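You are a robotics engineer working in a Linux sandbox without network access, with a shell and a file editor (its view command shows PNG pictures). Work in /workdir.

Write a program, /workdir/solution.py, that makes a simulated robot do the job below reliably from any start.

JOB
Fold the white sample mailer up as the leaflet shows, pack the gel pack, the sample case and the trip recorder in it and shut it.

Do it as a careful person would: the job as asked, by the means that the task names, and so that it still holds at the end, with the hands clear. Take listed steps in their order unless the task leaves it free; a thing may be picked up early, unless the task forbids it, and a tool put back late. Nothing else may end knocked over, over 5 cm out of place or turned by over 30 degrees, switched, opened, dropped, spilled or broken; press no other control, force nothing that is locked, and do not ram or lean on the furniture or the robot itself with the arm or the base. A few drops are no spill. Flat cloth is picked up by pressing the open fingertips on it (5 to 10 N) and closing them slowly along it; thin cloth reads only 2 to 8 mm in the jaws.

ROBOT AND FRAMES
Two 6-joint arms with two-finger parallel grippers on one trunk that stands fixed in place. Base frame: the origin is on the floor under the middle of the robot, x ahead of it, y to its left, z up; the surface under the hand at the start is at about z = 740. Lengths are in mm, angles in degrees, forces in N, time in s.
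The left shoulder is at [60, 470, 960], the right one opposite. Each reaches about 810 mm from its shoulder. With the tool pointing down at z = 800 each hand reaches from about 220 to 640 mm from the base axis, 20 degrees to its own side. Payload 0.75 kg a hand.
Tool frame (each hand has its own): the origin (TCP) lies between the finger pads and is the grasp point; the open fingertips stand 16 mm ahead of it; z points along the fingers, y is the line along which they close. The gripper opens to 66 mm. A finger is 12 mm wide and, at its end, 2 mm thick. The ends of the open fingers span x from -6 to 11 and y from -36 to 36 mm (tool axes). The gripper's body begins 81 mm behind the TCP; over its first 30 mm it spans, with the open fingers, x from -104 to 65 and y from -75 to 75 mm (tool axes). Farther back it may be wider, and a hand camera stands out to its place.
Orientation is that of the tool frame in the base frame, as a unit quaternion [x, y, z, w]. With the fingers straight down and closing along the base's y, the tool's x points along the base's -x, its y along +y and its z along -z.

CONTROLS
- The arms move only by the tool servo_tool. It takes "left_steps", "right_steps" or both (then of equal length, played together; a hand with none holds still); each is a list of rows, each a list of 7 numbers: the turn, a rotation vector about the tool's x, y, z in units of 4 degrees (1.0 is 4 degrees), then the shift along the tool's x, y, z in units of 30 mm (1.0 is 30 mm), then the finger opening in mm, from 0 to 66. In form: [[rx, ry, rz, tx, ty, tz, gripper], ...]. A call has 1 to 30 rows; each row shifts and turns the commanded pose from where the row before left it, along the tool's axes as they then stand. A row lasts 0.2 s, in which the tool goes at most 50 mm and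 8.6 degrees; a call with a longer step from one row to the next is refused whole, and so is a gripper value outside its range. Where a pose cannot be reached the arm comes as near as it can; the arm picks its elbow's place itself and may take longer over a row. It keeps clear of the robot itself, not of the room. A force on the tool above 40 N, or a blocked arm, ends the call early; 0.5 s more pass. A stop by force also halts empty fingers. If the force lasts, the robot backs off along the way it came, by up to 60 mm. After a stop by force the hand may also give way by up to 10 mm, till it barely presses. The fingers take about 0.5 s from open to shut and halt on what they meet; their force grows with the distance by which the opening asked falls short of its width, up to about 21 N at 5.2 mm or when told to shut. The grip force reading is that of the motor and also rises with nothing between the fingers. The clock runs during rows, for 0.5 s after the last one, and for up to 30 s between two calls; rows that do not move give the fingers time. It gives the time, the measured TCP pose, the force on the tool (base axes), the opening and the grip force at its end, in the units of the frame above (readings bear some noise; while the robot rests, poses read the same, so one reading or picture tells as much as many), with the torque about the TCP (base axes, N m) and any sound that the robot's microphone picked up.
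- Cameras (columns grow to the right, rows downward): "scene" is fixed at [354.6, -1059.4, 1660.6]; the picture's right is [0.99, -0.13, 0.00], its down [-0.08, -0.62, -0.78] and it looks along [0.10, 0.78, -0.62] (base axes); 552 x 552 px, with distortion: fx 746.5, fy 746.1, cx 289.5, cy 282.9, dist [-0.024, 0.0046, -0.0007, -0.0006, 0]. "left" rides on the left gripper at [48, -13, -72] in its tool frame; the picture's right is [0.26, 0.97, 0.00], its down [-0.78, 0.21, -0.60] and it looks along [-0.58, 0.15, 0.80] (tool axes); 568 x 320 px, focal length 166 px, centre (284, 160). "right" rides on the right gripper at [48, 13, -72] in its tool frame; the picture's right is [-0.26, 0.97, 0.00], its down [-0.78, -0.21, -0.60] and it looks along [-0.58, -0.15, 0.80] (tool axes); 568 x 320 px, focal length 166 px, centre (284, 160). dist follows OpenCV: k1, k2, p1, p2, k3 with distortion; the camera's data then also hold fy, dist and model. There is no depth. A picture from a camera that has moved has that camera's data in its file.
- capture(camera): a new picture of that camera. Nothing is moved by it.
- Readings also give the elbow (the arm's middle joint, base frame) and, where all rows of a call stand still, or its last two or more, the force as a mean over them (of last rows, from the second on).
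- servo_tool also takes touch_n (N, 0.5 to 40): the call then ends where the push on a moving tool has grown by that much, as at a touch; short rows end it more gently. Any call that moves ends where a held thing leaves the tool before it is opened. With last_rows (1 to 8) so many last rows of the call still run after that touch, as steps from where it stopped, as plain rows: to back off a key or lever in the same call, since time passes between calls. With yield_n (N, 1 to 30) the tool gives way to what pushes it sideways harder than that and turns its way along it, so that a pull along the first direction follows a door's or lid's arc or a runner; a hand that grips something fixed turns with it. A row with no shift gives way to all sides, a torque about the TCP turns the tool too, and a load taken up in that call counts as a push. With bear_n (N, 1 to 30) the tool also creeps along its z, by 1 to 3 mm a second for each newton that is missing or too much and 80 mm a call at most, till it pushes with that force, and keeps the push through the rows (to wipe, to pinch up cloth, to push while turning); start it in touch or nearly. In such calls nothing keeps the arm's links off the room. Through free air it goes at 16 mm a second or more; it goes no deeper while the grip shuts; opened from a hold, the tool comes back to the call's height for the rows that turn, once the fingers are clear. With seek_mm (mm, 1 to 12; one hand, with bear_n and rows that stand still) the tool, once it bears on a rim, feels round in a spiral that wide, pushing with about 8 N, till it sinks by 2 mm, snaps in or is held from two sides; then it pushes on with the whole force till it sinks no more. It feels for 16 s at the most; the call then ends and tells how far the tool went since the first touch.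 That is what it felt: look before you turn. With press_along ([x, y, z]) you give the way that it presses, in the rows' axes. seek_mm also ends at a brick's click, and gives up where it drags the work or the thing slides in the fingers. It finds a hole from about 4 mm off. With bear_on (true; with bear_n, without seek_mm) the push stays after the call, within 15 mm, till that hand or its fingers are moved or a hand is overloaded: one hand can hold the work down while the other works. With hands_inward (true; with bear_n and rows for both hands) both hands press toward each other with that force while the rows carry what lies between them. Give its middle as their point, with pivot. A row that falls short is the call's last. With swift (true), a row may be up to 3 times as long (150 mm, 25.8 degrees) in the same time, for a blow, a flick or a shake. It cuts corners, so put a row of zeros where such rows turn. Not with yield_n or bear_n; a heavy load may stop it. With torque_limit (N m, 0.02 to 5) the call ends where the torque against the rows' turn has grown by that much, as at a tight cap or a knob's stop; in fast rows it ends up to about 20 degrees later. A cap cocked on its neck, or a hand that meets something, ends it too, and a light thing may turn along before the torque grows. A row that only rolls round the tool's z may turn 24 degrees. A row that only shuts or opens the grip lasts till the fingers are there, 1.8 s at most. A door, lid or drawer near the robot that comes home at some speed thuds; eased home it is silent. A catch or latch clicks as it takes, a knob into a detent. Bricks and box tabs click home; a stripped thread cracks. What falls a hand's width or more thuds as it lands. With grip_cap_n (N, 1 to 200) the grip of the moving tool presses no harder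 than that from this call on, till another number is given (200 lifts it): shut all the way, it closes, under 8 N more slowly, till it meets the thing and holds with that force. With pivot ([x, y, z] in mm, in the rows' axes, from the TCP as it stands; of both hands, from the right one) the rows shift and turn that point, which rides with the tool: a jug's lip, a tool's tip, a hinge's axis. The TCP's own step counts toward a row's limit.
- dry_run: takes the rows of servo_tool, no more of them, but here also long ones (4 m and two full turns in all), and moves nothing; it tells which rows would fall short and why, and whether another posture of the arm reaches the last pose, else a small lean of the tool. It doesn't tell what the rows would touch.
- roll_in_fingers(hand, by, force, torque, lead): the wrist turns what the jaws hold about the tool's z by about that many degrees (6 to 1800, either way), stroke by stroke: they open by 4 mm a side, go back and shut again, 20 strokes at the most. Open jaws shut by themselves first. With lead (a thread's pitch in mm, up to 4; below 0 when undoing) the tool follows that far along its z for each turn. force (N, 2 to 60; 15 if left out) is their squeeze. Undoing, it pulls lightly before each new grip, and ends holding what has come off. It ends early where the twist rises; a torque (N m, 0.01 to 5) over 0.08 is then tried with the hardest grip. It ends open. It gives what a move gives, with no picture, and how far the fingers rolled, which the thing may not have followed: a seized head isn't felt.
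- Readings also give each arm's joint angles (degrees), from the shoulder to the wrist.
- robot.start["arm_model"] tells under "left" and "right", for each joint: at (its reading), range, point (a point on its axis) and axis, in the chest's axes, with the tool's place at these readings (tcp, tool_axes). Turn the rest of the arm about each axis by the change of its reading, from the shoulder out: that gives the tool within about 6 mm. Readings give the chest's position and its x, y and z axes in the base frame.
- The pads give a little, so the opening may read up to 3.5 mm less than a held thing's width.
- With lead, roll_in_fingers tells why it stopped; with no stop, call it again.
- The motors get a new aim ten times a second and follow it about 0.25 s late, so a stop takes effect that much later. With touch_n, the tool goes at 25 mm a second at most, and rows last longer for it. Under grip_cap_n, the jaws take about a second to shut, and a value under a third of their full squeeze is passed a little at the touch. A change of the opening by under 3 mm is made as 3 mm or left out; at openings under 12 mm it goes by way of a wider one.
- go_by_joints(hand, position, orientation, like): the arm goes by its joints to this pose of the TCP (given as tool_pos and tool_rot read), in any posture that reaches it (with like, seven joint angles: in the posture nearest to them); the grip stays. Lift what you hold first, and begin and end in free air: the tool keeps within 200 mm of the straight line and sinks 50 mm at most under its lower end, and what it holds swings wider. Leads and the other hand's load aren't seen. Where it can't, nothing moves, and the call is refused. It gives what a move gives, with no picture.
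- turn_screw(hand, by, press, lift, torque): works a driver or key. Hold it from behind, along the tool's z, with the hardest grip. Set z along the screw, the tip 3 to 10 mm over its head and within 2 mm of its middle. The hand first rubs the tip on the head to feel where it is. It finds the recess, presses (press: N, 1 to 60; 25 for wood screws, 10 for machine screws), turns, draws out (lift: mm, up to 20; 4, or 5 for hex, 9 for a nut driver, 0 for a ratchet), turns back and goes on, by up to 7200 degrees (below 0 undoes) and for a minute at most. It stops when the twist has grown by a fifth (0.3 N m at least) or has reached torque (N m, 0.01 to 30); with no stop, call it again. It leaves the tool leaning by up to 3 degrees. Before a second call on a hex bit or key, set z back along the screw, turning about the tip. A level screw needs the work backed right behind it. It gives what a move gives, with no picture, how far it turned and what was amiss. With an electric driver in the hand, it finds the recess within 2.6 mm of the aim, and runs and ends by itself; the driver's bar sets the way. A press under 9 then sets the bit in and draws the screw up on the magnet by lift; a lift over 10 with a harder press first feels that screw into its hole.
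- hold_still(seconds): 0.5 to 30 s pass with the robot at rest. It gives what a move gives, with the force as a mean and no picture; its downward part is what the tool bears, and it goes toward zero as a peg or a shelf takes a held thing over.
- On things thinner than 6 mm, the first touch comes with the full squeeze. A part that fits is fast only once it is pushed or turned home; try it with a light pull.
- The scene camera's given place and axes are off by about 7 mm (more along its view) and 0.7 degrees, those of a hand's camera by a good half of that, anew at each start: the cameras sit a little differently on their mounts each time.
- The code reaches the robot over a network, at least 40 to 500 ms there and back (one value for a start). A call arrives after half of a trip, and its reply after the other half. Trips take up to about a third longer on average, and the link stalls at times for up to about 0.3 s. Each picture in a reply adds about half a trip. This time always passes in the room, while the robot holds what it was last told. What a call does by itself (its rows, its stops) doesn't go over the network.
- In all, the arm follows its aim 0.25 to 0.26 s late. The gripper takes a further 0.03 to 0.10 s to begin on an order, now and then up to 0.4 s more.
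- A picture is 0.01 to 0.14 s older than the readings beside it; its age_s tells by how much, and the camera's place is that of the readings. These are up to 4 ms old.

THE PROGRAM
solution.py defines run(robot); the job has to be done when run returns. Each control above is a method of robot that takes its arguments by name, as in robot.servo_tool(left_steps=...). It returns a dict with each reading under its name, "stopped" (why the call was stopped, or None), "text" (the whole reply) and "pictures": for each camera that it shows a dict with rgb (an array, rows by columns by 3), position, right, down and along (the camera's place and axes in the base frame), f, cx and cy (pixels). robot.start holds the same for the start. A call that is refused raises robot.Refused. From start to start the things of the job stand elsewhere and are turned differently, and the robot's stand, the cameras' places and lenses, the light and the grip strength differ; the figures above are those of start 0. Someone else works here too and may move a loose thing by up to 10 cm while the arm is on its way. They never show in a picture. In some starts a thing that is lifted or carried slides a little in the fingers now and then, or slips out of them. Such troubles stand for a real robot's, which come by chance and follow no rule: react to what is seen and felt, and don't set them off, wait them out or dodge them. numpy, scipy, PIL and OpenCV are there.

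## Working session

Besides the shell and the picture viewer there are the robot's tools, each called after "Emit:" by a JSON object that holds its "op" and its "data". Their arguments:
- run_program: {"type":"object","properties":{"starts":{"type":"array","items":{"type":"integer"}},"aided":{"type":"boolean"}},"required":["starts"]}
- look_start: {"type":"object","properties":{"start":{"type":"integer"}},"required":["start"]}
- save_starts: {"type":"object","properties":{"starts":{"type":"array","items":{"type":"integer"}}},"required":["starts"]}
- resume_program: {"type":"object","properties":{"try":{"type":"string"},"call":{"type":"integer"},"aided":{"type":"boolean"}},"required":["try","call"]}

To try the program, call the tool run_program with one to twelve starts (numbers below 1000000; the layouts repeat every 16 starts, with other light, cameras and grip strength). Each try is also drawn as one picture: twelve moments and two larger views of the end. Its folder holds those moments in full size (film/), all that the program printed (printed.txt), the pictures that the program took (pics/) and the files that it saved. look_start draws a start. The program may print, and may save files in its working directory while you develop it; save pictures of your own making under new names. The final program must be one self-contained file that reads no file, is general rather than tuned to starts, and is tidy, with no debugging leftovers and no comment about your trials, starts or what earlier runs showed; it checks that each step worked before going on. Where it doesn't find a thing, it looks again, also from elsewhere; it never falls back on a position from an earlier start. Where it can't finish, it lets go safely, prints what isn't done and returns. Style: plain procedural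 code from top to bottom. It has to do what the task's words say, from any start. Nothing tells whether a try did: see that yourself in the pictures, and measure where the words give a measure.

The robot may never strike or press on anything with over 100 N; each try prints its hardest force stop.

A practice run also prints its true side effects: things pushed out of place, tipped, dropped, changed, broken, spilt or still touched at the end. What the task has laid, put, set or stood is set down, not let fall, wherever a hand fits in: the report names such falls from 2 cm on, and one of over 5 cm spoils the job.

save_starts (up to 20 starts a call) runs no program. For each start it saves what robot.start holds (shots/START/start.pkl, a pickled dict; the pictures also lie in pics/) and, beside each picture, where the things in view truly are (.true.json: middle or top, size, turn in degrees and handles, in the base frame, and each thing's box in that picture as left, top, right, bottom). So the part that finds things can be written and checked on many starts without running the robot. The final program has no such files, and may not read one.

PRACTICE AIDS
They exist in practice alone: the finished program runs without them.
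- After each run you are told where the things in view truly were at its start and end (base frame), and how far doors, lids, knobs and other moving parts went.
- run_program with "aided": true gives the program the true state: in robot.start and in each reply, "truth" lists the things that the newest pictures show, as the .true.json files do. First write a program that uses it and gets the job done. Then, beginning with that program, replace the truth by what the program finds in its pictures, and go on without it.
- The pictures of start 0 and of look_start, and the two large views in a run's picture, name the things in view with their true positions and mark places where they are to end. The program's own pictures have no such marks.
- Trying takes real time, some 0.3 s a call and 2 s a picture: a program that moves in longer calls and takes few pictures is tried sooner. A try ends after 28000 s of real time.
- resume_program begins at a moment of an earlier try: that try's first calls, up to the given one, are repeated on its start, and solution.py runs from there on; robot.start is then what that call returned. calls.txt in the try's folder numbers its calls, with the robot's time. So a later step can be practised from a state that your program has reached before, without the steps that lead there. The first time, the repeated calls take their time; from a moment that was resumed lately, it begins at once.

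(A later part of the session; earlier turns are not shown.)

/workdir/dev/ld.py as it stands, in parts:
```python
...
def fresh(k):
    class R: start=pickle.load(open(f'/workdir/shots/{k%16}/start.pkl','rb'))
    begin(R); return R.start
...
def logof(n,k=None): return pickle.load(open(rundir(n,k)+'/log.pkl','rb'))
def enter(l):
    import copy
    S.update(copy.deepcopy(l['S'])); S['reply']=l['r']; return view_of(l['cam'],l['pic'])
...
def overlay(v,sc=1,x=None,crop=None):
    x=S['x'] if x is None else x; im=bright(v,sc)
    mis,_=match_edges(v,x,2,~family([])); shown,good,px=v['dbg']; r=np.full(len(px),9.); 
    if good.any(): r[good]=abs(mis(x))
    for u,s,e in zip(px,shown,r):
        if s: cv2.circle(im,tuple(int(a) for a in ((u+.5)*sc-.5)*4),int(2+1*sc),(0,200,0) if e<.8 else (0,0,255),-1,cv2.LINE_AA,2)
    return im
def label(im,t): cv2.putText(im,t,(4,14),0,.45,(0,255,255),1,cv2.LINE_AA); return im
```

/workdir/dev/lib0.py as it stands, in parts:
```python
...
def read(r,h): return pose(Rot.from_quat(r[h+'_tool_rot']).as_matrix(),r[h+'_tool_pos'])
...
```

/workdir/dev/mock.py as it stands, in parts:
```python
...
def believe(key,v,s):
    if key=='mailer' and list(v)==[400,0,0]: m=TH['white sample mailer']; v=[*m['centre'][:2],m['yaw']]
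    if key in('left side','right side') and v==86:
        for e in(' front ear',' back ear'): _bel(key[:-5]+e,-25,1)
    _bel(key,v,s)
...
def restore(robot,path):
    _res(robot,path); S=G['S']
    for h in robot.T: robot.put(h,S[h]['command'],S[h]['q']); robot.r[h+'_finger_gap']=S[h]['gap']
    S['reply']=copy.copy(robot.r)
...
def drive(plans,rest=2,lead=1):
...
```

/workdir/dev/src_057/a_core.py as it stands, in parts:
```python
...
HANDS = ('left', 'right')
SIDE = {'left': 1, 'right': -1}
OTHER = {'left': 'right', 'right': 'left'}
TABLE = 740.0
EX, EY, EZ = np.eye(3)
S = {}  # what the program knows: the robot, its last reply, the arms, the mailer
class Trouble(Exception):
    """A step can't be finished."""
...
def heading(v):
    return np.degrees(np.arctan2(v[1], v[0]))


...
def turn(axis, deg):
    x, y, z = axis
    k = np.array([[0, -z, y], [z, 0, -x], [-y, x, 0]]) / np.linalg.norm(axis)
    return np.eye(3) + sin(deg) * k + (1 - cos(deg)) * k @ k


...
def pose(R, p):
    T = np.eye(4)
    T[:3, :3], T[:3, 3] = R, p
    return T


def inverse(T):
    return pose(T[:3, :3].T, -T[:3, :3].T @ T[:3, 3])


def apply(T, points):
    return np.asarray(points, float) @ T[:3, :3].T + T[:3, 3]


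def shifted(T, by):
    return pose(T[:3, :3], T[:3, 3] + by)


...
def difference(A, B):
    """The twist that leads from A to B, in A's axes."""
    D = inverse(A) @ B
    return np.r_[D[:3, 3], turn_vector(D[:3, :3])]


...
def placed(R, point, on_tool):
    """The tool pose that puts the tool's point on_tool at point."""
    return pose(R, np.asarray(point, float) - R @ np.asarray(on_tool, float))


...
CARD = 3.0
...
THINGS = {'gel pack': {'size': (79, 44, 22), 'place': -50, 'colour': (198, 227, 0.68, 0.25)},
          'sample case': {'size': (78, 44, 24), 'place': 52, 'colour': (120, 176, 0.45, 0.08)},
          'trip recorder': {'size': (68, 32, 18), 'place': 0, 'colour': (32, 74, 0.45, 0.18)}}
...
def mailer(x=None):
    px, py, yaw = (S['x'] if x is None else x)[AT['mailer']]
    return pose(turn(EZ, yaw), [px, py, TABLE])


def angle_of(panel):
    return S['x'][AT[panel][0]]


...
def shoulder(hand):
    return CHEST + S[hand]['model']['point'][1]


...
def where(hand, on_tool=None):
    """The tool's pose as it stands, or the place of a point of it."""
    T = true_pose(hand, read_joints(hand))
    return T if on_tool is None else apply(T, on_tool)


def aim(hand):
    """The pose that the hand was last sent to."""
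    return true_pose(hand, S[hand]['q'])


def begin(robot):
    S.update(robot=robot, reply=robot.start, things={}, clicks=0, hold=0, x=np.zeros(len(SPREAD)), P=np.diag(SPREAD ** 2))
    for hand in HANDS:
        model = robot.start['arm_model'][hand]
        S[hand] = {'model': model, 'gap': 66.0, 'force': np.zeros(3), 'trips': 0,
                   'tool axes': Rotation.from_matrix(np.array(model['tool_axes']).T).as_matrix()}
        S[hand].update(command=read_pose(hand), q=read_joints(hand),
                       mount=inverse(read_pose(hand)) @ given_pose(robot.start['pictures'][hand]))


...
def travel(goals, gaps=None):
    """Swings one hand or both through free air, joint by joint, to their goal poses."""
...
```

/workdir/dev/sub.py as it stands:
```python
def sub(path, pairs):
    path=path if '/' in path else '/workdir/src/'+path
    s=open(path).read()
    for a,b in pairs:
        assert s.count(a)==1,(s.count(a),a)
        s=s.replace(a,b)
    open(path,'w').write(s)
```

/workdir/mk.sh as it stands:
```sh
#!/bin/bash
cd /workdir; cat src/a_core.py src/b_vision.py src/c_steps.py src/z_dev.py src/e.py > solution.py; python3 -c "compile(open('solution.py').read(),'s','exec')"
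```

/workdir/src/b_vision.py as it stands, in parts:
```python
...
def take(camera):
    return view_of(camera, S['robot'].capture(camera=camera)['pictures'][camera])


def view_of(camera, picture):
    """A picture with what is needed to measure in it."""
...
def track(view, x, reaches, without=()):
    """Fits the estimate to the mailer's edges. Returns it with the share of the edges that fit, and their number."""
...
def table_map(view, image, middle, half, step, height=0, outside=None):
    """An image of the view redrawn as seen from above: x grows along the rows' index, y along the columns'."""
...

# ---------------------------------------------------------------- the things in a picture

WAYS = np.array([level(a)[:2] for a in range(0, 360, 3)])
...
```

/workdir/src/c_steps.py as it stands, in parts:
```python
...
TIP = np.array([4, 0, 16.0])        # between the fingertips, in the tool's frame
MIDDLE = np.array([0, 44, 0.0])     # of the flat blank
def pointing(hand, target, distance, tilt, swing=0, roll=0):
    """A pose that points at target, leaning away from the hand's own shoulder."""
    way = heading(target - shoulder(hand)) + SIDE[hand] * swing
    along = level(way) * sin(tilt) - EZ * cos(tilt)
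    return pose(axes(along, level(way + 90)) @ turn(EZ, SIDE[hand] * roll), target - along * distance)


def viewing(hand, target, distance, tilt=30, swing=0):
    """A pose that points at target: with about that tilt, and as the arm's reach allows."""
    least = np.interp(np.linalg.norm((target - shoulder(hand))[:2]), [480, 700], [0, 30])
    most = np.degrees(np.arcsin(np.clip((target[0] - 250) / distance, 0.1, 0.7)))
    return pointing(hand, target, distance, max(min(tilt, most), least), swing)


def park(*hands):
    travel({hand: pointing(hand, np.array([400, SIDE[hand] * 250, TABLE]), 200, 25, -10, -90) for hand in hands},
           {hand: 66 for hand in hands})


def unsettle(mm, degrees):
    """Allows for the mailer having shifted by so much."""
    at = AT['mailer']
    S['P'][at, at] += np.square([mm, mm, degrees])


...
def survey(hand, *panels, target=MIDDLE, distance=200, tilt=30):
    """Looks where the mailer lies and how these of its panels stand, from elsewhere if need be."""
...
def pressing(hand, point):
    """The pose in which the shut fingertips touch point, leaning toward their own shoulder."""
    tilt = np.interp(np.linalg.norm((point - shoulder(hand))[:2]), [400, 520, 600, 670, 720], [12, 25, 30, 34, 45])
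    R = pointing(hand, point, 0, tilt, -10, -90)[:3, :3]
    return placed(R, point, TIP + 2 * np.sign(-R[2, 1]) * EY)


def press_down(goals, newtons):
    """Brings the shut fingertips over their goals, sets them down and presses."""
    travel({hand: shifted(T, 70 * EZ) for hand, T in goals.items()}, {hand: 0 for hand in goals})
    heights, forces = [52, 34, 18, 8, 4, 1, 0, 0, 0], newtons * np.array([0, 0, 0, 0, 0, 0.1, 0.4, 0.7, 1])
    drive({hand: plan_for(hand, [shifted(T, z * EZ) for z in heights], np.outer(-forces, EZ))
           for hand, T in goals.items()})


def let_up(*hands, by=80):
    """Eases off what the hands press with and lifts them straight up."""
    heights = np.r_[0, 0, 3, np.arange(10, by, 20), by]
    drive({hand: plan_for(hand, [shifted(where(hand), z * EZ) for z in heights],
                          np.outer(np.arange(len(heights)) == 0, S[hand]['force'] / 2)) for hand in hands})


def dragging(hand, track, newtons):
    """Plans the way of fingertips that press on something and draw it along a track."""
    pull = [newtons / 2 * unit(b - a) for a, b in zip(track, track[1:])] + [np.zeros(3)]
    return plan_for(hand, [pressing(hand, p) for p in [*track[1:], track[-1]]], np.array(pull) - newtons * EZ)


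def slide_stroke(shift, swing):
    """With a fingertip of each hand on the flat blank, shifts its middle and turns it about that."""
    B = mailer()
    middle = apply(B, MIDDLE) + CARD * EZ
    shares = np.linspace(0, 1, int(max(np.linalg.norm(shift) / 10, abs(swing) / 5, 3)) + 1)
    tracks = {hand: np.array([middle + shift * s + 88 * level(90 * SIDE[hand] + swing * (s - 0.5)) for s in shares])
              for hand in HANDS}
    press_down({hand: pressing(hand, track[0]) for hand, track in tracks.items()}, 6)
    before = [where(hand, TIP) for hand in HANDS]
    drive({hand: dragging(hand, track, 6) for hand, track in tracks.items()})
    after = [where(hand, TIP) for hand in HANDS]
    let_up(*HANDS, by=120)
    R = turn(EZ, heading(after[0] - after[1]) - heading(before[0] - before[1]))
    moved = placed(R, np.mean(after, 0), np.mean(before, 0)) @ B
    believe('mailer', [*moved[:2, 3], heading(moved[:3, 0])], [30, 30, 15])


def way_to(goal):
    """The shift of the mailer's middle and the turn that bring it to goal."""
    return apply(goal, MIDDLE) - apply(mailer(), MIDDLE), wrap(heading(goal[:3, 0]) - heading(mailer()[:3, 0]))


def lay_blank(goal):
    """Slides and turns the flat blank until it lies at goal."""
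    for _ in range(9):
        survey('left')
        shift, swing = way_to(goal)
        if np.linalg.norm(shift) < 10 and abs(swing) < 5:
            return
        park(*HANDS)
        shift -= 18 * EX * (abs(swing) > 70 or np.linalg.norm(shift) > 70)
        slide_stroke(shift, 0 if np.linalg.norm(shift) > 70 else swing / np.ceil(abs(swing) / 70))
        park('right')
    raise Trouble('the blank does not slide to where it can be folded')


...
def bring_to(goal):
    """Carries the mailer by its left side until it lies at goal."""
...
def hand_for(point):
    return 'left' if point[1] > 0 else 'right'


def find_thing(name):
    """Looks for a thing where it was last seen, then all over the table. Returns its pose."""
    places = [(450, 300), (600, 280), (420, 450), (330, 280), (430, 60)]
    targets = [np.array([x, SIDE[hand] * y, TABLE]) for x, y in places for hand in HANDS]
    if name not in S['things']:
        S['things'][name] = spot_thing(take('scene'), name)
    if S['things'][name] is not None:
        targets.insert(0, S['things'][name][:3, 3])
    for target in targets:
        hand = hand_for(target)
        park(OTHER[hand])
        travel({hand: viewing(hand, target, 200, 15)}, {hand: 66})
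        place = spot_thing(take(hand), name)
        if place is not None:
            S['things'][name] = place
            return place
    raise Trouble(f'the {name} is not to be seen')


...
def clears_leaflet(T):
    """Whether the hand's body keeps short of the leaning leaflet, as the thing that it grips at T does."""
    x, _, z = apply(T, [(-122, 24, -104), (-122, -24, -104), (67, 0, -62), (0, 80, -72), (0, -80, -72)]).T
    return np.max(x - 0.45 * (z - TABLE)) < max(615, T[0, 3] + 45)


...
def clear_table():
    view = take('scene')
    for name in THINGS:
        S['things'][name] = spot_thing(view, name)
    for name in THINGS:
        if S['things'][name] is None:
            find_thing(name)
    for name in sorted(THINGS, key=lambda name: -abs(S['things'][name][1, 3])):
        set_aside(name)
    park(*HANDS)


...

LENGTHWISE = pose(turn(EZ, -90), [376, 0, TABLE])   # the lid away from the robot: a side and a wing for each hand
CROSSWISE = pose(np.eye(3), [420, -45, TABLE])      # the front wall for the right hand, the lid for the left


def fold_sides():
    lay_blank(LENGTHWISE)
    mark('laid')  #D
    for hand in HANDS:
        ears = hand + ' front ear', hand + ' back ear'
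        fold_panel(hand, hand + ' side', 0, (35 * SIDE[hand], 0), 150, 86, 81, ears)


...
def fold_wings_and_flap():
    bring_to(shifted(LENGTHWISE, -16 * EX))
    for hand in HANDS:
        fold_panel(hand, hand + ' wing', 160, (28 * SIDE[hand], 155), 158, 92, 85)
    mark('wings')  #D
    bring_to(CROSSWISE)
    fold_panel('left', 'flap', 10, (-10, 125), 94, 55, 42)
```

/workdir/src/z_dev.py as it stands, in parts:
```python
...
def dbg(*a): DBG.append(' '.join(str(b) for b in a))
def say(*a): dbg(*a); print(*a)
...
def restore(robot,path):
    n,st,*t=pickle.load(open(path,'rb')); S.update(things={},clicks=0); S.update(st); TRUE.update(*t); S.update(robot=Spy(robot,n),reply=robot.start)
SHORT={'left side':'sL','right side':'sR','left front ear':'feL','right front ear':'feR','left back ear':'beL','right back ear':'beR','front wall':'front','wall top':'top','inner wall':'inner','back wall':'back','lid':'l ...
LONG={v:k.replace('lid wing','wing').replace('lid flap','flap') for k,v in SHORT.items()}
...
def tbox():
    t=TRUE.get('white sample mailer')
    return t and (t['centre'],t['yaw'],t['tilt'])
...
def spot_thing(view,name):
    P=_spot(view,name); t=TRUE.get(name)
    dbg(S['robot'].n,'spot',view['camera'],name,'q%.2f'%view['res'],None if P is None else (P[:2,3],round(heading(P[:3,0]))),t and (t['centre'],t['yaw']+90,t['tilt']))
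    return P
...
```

View /workdir/v/a.png

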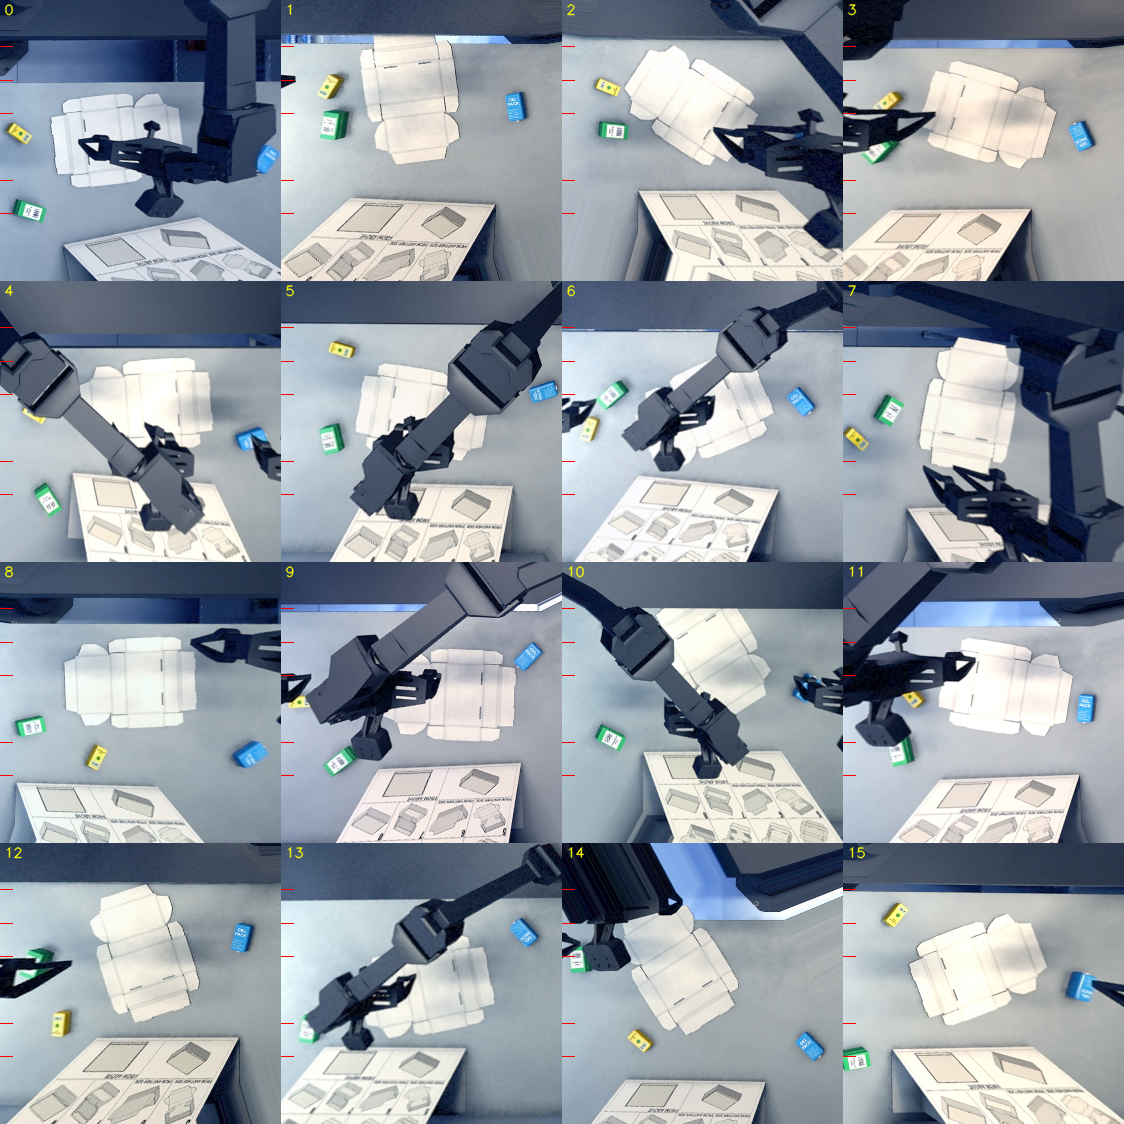

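```bash
cd /workdir; python3 - <<'E'
exec(open('dev/sub.py').read())
sub('b_vision.py',[('''# ---------------------------------------------------------------- the things in a picture
''','''def leaflet_foot(view):
    """How far ahead the table is free before the leaflet begins, or None if the view doesn't show it."""
    light, grid = table_map(view, view['light'], [720, 0], 120, 3)
    robot = table_map(view, view['robot'], [720, 0], 120, 3, outside=1)[0] > 0.1
    rise = np.clip(np.where(robot[4:] | robot[:-4], 0, light[4:] - light[:-4]), -0.25, 0.25)
    columns = np.arange(rise.shape[1])
    lines = [np.round(row + slope * (columns - columns.mean())).astype(int)
             for row in range(len(rise)) for slope in np.arange(-0.25, 0.26, 0.025)]
    lines = [rows for rows in lines if 0 <= rows.min() and rows.max() < len(rise)]
    scores = np.array([rise[rows, columns].mean() for rows in lines])
    view['res'] = scores.max()  #D
    if scores.max() < 0.1:
        return None
    return min(grid[rows.min() + 2, 0, 0] for rows, score in zip(lines, scores) if score > 0.7 * scores.max())


# ---------------------------------------------------------------- the things in a picture
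''')])
E
cat > dev/t10.py <<'E'
exec(open('/workdir/dev/ld.py').read())
for k in range(16):
    st=fresh(k); v=view_of('scene',st['pictures']['scene']); print(k,leaflet_foot(v),round(float(v['res']),2))
for n,k in ((57,8),(58,0),(58,1),(58,2),(58,5)):
    for l in logof(n,k):
        if l['cam']=='scene': v=enter(l); print(n,k,leaflet_foot(v),round(float(v['res']),2))
E
python3 dev/t10.py
```

```text
0 714.0 0.25
1 648.0 0.25
2 624.0 0.25
3 678.0 0.25
4 633.0 0.12
5 648.0 0.21
6 642.0 0.25
7 None 0.02
8 720.0 0.19
9 663.0 0.25
10 615.0 0.17
11 696.0 0.25
12 633.0 0.25
13 663.0 0.25
14 762.0 0.25
15 660.0 0.25
57 8 729.0 0.17
58 0 708.0 0.25
58 1 651.0 0.25
58 2 624.0 0.25
58 5 669.0 0.25
```

```bash
cd /workdir; python3 - <<'E'
exec(open('dev/sub.py').read())
s=open('src/c_steps.py').read()
a=s.index('def slide_stroke'); b=s.index('def way_to')
s=s[:a]+'''def slide_stroke(shift, swing):
    """With a fingertip of each hand on the flat blank, shifts its middle and turns it about that.

    The blank follows best where the fingers press on its small outer panels.
    """
    B, near = mailer(), np.clip(S['room'] - 385, 250, 320)
    shares = np.linspace(0, 1, int(np.linalg.norm(shift) / 10 + abs(swing) / 4) + 3)
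    places = [placed(turn(EZ, swing * k) @ B[:3, :3], apply(B, MIDDLE) + shift * k, MIDDLE) for k in shares]
    spots = [(s * x, y, CARD) for s in (1, -1) for x, y in ((112, -80), (113, 0), (112, 78), (104, 160), (45, 219), (50, -126))]

    def awkward(hand, track):
        return np.max(np.maximum(np.linalg.norm((track - shoulder(hand))[:, :2], axis=1), 480)
                      + 4 * np.maximum(near - track[:, 0], 0))

    ways = [np.array([apply(P, spot) for P in places]) for spot in spots]
    tracks = min(({'left': a, 'right': b} for a in ways for b in ways if np.min((a - b)[:, 1]) > 130),
                 key=lambda pair: sum(awkward(*item) ** 4 for item in pair.items()))
    press_down({hand: pressing(hand, track[0]) for hand, track in tracks.items()}, 6)
    before = [where(hand, TIP) for hand in HANDS]
    drive({hand: dragging(hand, track, 6) for hand, track in tracks.items()})
    after = [where(hand, TIP) for hand in HANDS]
    dbg('stroke', shift, round(swing), [apply(inverse(B), t[0])[:2] for t in tracks.values()], [t[[0, -1], :2].ravel() for t in tracks.values()], tbox())  #D
    let_up(*HANDS, by=70)
    R = turn(EZ, heading(after[0] - after[1]) - heading(before[0] - before[1]))
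    moved = placed(R, np.mean(after, 0), np.mean(before, 0)) @ B
    believe('mailer', [*moved[:2, 3], heading(moved[:3, 0])], [30, 30, 15])


'''+s[b:]
open('src/c_steps.py','w').write(s)
sub('c_steps.py',[('''LENGTHWISE = pose(turn(EZ, -90), [376, 0, TABLE])   # the lid away from the robot: a side and a wing for each hand
CROSSWISE = pose(np.eye(3), [420, -45, TABLE])      # the front wall for the right hand, the lid for the left
''','''CROSSWISE = pose(np.eye(3), [420, -45, TABLE])      # the front wall for the right hand, the lid for the left


def lengthwise(farthest):
    """The lid away from the robot and short of the leaflet: a side and a wing for each hand."""
    return pose(turn(EZ, -90), [min(max(S['room'] - 252, 368), farthest), 0, TABLE])
'''),("lay_blank(LENGTHWISE)","lay_blank(lengthwise(400))"),("bring_to(shifted(LENGTHWISE, -16 * EX))","bring_to(lengthwise(360))"),
('''    view = take('scene')
    for name in THINGS:
        S['things']''','''    view = take('scene')
    S['room'] = leaflet_foot(view) or leaflet_foot(look_at(np.array([600, 0, TABLE]))) or S['room']
    dbg('room', S['room'])  #D
    for name in THINGS:
        S['things']'''),
('''def find_thing(name):
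    """Looks for a thing where it was last seen, then all over the table. Returns its pose."""
    places = [(450, 300), (600, 280), (420, 450), (330, 280), (430, 60)]
    targets = [np.array([x, SIDE[hand] * y, TABLE]) for x, y in places for hand in HANDS]
    if name not in S['things']:
        S['things'][name] = spot_thing(take('scene'), name)
    if S['things'][name] is not None:
        targets.insert(0, S['things'][name][:3, 3])
    for target in targets:
        hand = hand_for(target)
        park(OTHER[hand])
        travel({hand: viewing(hand, target, 200, 15)}, {hand: 66})
        place = spot_thing(take(hand), name)
        if place is not None:
            S['things'][name] = place
            return place
    raise Trouble(f'the {name} is not to be seen')
''','''def look_at(target, distance=200, tilt=25, swing=0):
    hand = hand_for(target)
    park(OTHER[hand])
    travel({hand: viewing(hand, target, distance, tilt, swing)}, {hand: 66})
    return take(hand)


def find_thing(name):
    """Looks for a thing where it was last seen, then all over the table. Returns its pose."""
    places = [(400, 300), (570, 300), (330, 400), (430, 60)]
    looks = [(np.array([x, SIDE[hand] * y, TABLE]), 250) for x, y in places for hand in HANDS]
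    if S['things'][name] is not None:
        last = S['things'][name][:3, 3]
        looks = [(last, 190), (last, 220, 40, -30)] + sorted(looks, key=lambda look: np.linalg.norm(look[0] - last))
    for look in looks:
        place = spot_thing(look_at(*look), name)
        if place is not None:
            S['things'][name] = place
            return place
    raise Trouble(f'the {name} is not to be seen')
'''),
("max(615, T[0, 3] + 45)","max(S['room'] - 5, T[0, 3] + 45)"),
('''    travel({hand: pointing(hand, np.array([400, SIDE[hand] * 250, TABLE]), 200, 25, -10, -90) for hand in hands},
           {hand: 66 for hand in hands})
''','''    goals = {hand: pointing(hand, np.array([400, SIDE[hand] * 250, TABLE]), 200, 25, -10, -90) for hand in hands}
    goals = {hand: T for hand, T in goals.items() if np.linalg.norm(difference(aim(hand), T)) > 10}
    if goals:
        travel(goals, {hand: 66 for hand in goals})
''')])
sub('a_core.py',[("things={}, clicks=0, hold=0,","things={}, room=600, clicks=0, hold=0,")])
sub('z_dev.py',[("S.update(things={},clicks=0)","S.update(things={},clicks=0,room=700)")])
E
cat > src/e.py <<'E'
def main(robot):
    restore(robot,'/workdir/runs/058_start0/mark_clear.pkl')
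    lay_blank(lengthwise(400)); say('laid',S['robot'].n)
    lay_blank(pose(turn(EZ,95),[450,0,TABLE])); say('laid',S['robot'].n)
E
./mk.sh; python3 dev/mock.py 0
```

```text
laid 108
laid 134

time 150 calls 44
```

Emit:
{"op": "resume_program", "data": {"try": "058_start0", "call": 82, "aided": true}}

```text
start 0: the program ran to its end; ended at 477 s after 92 calls; force stops 0; side effects: none; picture: runs/060_start0/film.png
truly, at the start (base frame, mm): white sample mailer middle [473.0, -107.0, 741.0], turned 6.0 degrees; gel pack middle [532.0, 362.0, 751.0], turned 54.0 degrees; white sample mailer inside top [473.0, -106.0, 743.0], turned 6.0 degrees; sample case middle [680.0, -339.0, 752.0], turned 163.0 degrees; trip recorder middle [451.0, -367.0, 749.0], turned -35.0 degrees; white sample mailer inner wall middle [487.0, -234.0, 741.0], turned to 0.0 degrees (shut 90.0, open 0.0); white sample mailer wall top middle [484.0, -210.0, 741.0], turned to -0.0 degrees (shut 90.0, open 0.0); white sample mailer left lid wing middle [355.0, 35.0, 741.0], turned to 0.0 degrees (shut 90.0, open 0.0); white sample mailer front wall middle [482.0, -185.0, 741.0], turned to -0.0 degrees (shut 90.0, open 0.0); white sample mailer lid flap middle [450.0, 111.0, 741.0], turned to 0.0 degrees (shut 90.0, open 0.0); white sample mailer left front ear middle [370.0, -199.0, 741.0], turned to -0.0 degrees (shut 90.0, open 0.0); white sample mailer lid middle [457.0, 43.0, 741.0], turned to -0.0 degrees (shut 90.0, open 0.0); white sample mailer left back ear middle [353.0, -42.0, 741.0], turned to 0.0 degrees (shut 90.0, open 0.0); white sample mailer back wall middle [465.0, -30.0, 741.0], turned to -0.0 degrees (shut 90.0, open 0.0); white sample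 mailer right front ear middle [594.0, -175.0, 741.0], turned to -0.0 degrees (shut 90.0, open 0.0); white sample mailer left side middle [361.0, -119.0, 741.0], turned to 0.0 degrees (shut 90.0, open 0.0)
truly, at the end (base frame, mm): white sample mailer middle [458.0, 0.0, 742.0], turned 97.0 degrees; gel pack middle [581.0, 441.0, 751.0], turned 179.0 degrees; white sample mailer inside top [456.0, 0.0, 743.0], turned 97.0 degrees; sample case middle [577.0, -447.0, 752.0], turned 179.0 degrees; trip recorder middle [483.0, -446.0, 749.0], turned -1.0 degrees; white sample mailer right back ear middle [367.0, 103.0, 742.0], turned to 0.0 degrees (shut 90.0, open 0.0); white sample mailer right lid wing middle [293.0, 83.0, 742.0], turned to 0.4 degrees (shut 90.0, open 0.0); white sample mailer back wall middle [380.0, -9.0, 742.0], turned to 0.0 degrees (shut 90.0, open 0.0); white sample mailer right side middle [444.0, 113.0, 742.0], turned to -0.0 degrees (shut 90.0, open 0.0); white sample mailer lid middle [308.0, -19.0, 742.0], turned to -0.0 degrees (shut 90.0, open 0.0); white sample mailer lid flap middle [240.0, -27.0, 742.0], turned to 0.1 degrees (shut 90.0, open 0.0); white sample mailer right front ear middle [524.0, 122.0, 742.0], turned to 0.1 degrees (shut 90.0, open 0.0); white sample mailer front wall middle [536.0, 10.0, 742.0], turned to 0.0 degrees (shut 90.0, open 0.0); white sample mailer left lid wing middle [318.0, -121.0, 742.0], turned to 0.1 degrees (shut 90.0, open 0.0); white sample mailer left back ear middle [395.0, -121.0, 741.0], turned to -0.0 degrees (shut 90.0, open 0.0); white sample mailer wall top middle [561.0, 13.0, 742.0], turned to -0.1 degrees (shut 90.0, open 0.0)
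truly, parts that move: white sample mailer inner wall turns from 90 (shut) to 0 (open) degrees: 0 at the start, 0 to 0.2 on the way, 0.1 at the end; white sample mailer wall top turns from 90 (shut) to 0 (open) degrees: -0 at the start, -0.2 to -0 on the way, -0.1 at the end; white sample mailer left lid wing turns from 90 (shut) to 0 (open) degrees: 0 at the start, 0 to 0.3 on the way, 0.1 at the end; white sample mailer front wall turns from 90 (shut) to 0 (open) degrees: -0 at the start, -0.1 to 0.1 on the way, 0 at the end; white sample mailer lid flap turns from 90 (shut) to 0 (open) degrees: 0 at the start, 0 to 0.1 on the way, 0.1 at the end; white sample mailer left front ear turns from 90 (shut) to 0 (open) degrees: -0 at the start, -0 to 0.1 on the way, 0.1 at the end; white sample mailer lid turns from 90 (shut) to 0 (open) degrees: -0 at the start, -0 to -0 on the way, -0 at the end; white sample mailer left back ear turns from 90 (shut) to 0 (open) degrees: 0 at the start, 0 to 0.2 on the way, -0 at the end
laid 124
laid 174
```

```bash
cd /workdir; grep -v miss runs/060_start0/dbg.txt | cut -c1-220
```

```text
84 survey l err -1.5 2.9 0.6 
stroke [-40.4  61.1   0. ] 0 [array([-45., 219.]), array([-112.,  -80.])] [array([401.8, 107.7, 361.5, 168.8]), array([ 369.1, -196.9,  328.8, -135.9])] ([440.0, -52.0, 742.0], 6.0, 0)
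92 survey l err -2.0 3.1 0.4 
stroke [-6.5  5.4  0. ] -48 [array([-104.,  160.]), array([  50., -126.])] [array([315.8,  97.7, 425.4, 155.8]), array([ 501.9, -168.5,  350.3, -160.2])] ([415.0, -44.0, 742.0], -29.0, 0)
100 locate left 0 False [(0.16, 49)] err -20.9 -0.8 -12.0 
100 locate left 60 True [(0.93, 299), (0.14, 45), (0.14, 40)] err -3.8 0.8 0.5 
100 survey l err -3.8 0.8 0.5 
stroke [11.3  2.7  0. ] -61 [array([-113.,    0.]), array([112., -80.])] [array([312.4,  12.6, 400. , 113. ]), array([ 472. , -165.1,  320. , -112. ])] ([414.0, -6.0, 741.0], -72.0, 0)
108 locate left 0 False [(0.15, 46)] err -9.5 -12.0 -17.4 
108 locate left 60 True [(0.93, 287), (0.17, 49), (0.16, 41)] err -3.4 -3.1 0.1 
108 survey l err -3.4 -3.1 0.1 
stroke [-8.1 -9.6  0. ] -19 [array([-113.,   -0.]), array([112., -80.])] [array([373.9, 102.3, 400. , 113. ]), array([ 371. , -136.5,  320. , -112. ])] ([415.0, -5.0, 741.0], -84.0, 0)
116 survey l err -2.3 -4.4 0.4 
stroke [-10.1  -1.6   0. ] -6 [array([-112.,  -80.]), array([112., -80.])] [array([319.1, 100. , 320. , 112. ]), array([ 342.5, -122.8,  320. , -112. ])] ([407.0, -2.0, 742.0], -89.0, 0)
124 survey l err -1.7 -4.5 0.4 
laid 124
126 survey l err -1.8 -4.7 0.4 
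stroke [-57.9  -4.9   0. ] -59 [array([-112.,  -80.]), array([112.,  78.])] [array([319.3, 109.9, 415.7, 161. ]), array([ 482.8, -110.1,  312.2,  -92.8])] ([375.0, 26.0, 742.0], -138.0, 0)
134 survey l err 2.4 -4.8 0.5 
stroke [-12.2  -0.    0. ] -64 [array([ -50., -126.]), array([ 45., 219.])] [array([321.5, 154.8, 496. , 136.8]), array([ 486.3, -162.8,  283.2, -150.9])] ([458.0, 7.0, 742.0], -173.0, 0)
142 locate left 0 False [(0.09, 28)] err 49.7 -36.1 -28.0 
142 locate left 60 True [(0.95, 346), (0.1, 37), (0.1, 34)] err 5.0 -4.1 0.9 
142 survey l err 5.0 -4.1 0.9 
stroke [-70.8  29.7   0. ] 0 [array([  50., -126.]), array([ 45., 219.])] [array([387. , 128.4, 316.2, 158.1]), array([ 437.4, -213. ,  366.6, -183.2])] ([398.0, 36.0, 742.0], -172.0, 0)
150 survey l err 4.6 -2.9 0.5 
stroke [-10.5   1.6   0. ] -47 [array([  50., -126.]), array([-45., 219.])] [array([325.2, 155.8, 454.7, 160.4]), array([ 467.9, -172.3,  314.6, -168.9])] ([433.0, 30.0, 742.0], 153.0, 0)
158 locate left 0 False [(0.15, 51)] err 16.6 6.0 -10.9 
158 locate left 60 True [(0.9, 306), (0.13, 43), (0.12, 41)] err 6.7 0.5 0.9 
158 survey l err 6.7 0.5 0.9 
stroke [-1.5  3.7  0. ] -59 [array([113.,  -0.]), array([-104.,  160.])] [array([325.6,  81.7, 440.2, 112.6]), array([ 449.9, -157.5,  299.7, -117.5])] ([466.0, 8.0, 741.0], 111.0, 0)
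166 locate left 0 False [(0.15, 52)] err -2.0 19.5 -16.8 
166 locate left 60 True [(0.92, 314), (0.15, 49), (0.11, 35)] err 4.4 4.8 0.6 
166 survey l err 4.4 4.8 0.6 
stroke [-12.7   2.4   0. ] -17 [array([112.,  78.]), array([-112.,   78.])] [array([345.9,  85.3, 362.5, 104.8]), array([ 428.6, -122.9,  382.1, -118.4])] ([458.0, 0.0, 742.0], 97.0, 0)
174 survey l err 3.1 5.6 0.7 
laid 174
```

```bash
cd /workdir; python3 - <<'E'
exec(open('dev/sub.py').read())
sub('c_steps.py',[('''    before = [where(hand, TIP) for hand in HANDS]
''',''),('''    after = [where(hand, TIP) for hand in HANDS]
''',''),('''    R = turn(EZ, heading(after[0] - after[1]) - heading(before[0] - before[1]))
    moved = placed(R, np.mean(after, 0), np.mean(before, 0)) @ B
    believe('mailer', [*moved[:2, 3], heading(moved[:3, 0])], [30, 30, 15])
''','''    moved = placed(turn(EZ, swing) @ B[:3, :3], apply(B, MIDDLE) + shift, MIDDLE)
    believe('mailer', [*moved[:2, 3], heading(moved[:3, 0])], [30, 30, 15])
'''),
("    The blank follows best where the fingers press on its small outer panels.\n","    The fingers slip a little, least of all on the small outer panels, so they press there and go farther.\n"),
("placed(turn(EZ, swing * k) @ B[:3, :3], apply(B, MIDDLE) + shift * k, MIDDLE) for k in shares]\n    spots","placed(turn(EZ, 1.3 * swing * k) @ B[:3, :3], apply(B, MIDDLE) + 1.1 * shift * k, MIDDLE) for k in shares]\n    spots"),
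("abs(swing) / 4) + 3)","abs(swing) / 3.5) + 3)"),
("    for _ in range(9):\n        survey('left')","    for _ in range(12):\n        survey('left')"),
("shift -= 18 * EX * (abs(swing) > 70 or np.linalg.norm(shift) > 70)","shift -= 18 * EX * (abs(swing) > 52 and S['room'] < 680)"),
("swing / np.ceil(abs(swing) / 70)","swing / np.ceil(abs(swing) / 52 + 0.01)"),
])
E
cat > dev/t11.py <<'E'
exec(open('/workdir/dev/ld.py').read())
ims=[]
for k,ns in ((2,(176,200)),(0,(159,179,185)),(5,(146,))):
    for l in logof(58,k):
        if l['n'] in ns:
            v=enter(l); unsettle(0,0); ok=_locate(v,panels=l['panels']); 
            im=overlay(v,2)[0:400,300:900]
            print(k,l['n'],ok,{p:(round(angle_of(p)),l['angles'].get([a for a,b in LONG.items() if b==p][0])) for p in l['panels']})
            for p,(a,s) in v.get('scan',{}).items():
                if 'side' in p: print('  ',p,np.round(s[::2]).astype(int))
            ims.append(label(im.copy(),'%d %d'%(k,l['n'])))
grid(ims,2)
E
python3 dev/t11.py
```

```text
2 176 True {'left side': (46, 86.4), 'left front ear': (-13, -13.4), 'left back ear': (-8, -13.4)}
   left side [-2 -2 -2 -2 -2 -2 -2 -2 -1  1  0  0  0  0  0  0  0  0  0 -1 -2 -2 -2 -2]
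2 200 True {'left side': (55, 89.3), 'left front ear': (7, -21.1), 'left back ear': (-14, -21.1)}
   left side [-2 -2 -2 -2 -2 -2 -2 -2 -1  0  0  0  0  0  0  0  0  0  0  0 -1 -2 -2 -2]
0 159 True {'left side': (89, 86.9), 'left front ear': (-32, -14.8), 'left back ear': (-15, -14.8)}
   left side [-2 -2 -2 -2 -1 -1 -1 -1  0  0  0  0  0  0  0  0  0 -1  3 -1 -2 -2 -2 -2]
0 179 True {'right side': (87, 87.2), 'right front ear': (-16, -16.2), 'right back ear': (-15, -16.2)}
   right side [-2 -2 -2 -2 -2 -1 -1 -2 -1  0  0  0  0  0 -1 -1 -2 -2  3 -2 -2 -2 -2 -2]
0 185 True {}
5 146 True {'left side': (87, 87.6), 'left front ear': (-13, -18.0), 'left back ear': (-17, -18.0)}
   left side [-2 -2 -2 -2 -2 -2 -2 -2  0  0  0  0  0  0  0  0 -1  0  2 -1 -2 -2 -2 -2]
```

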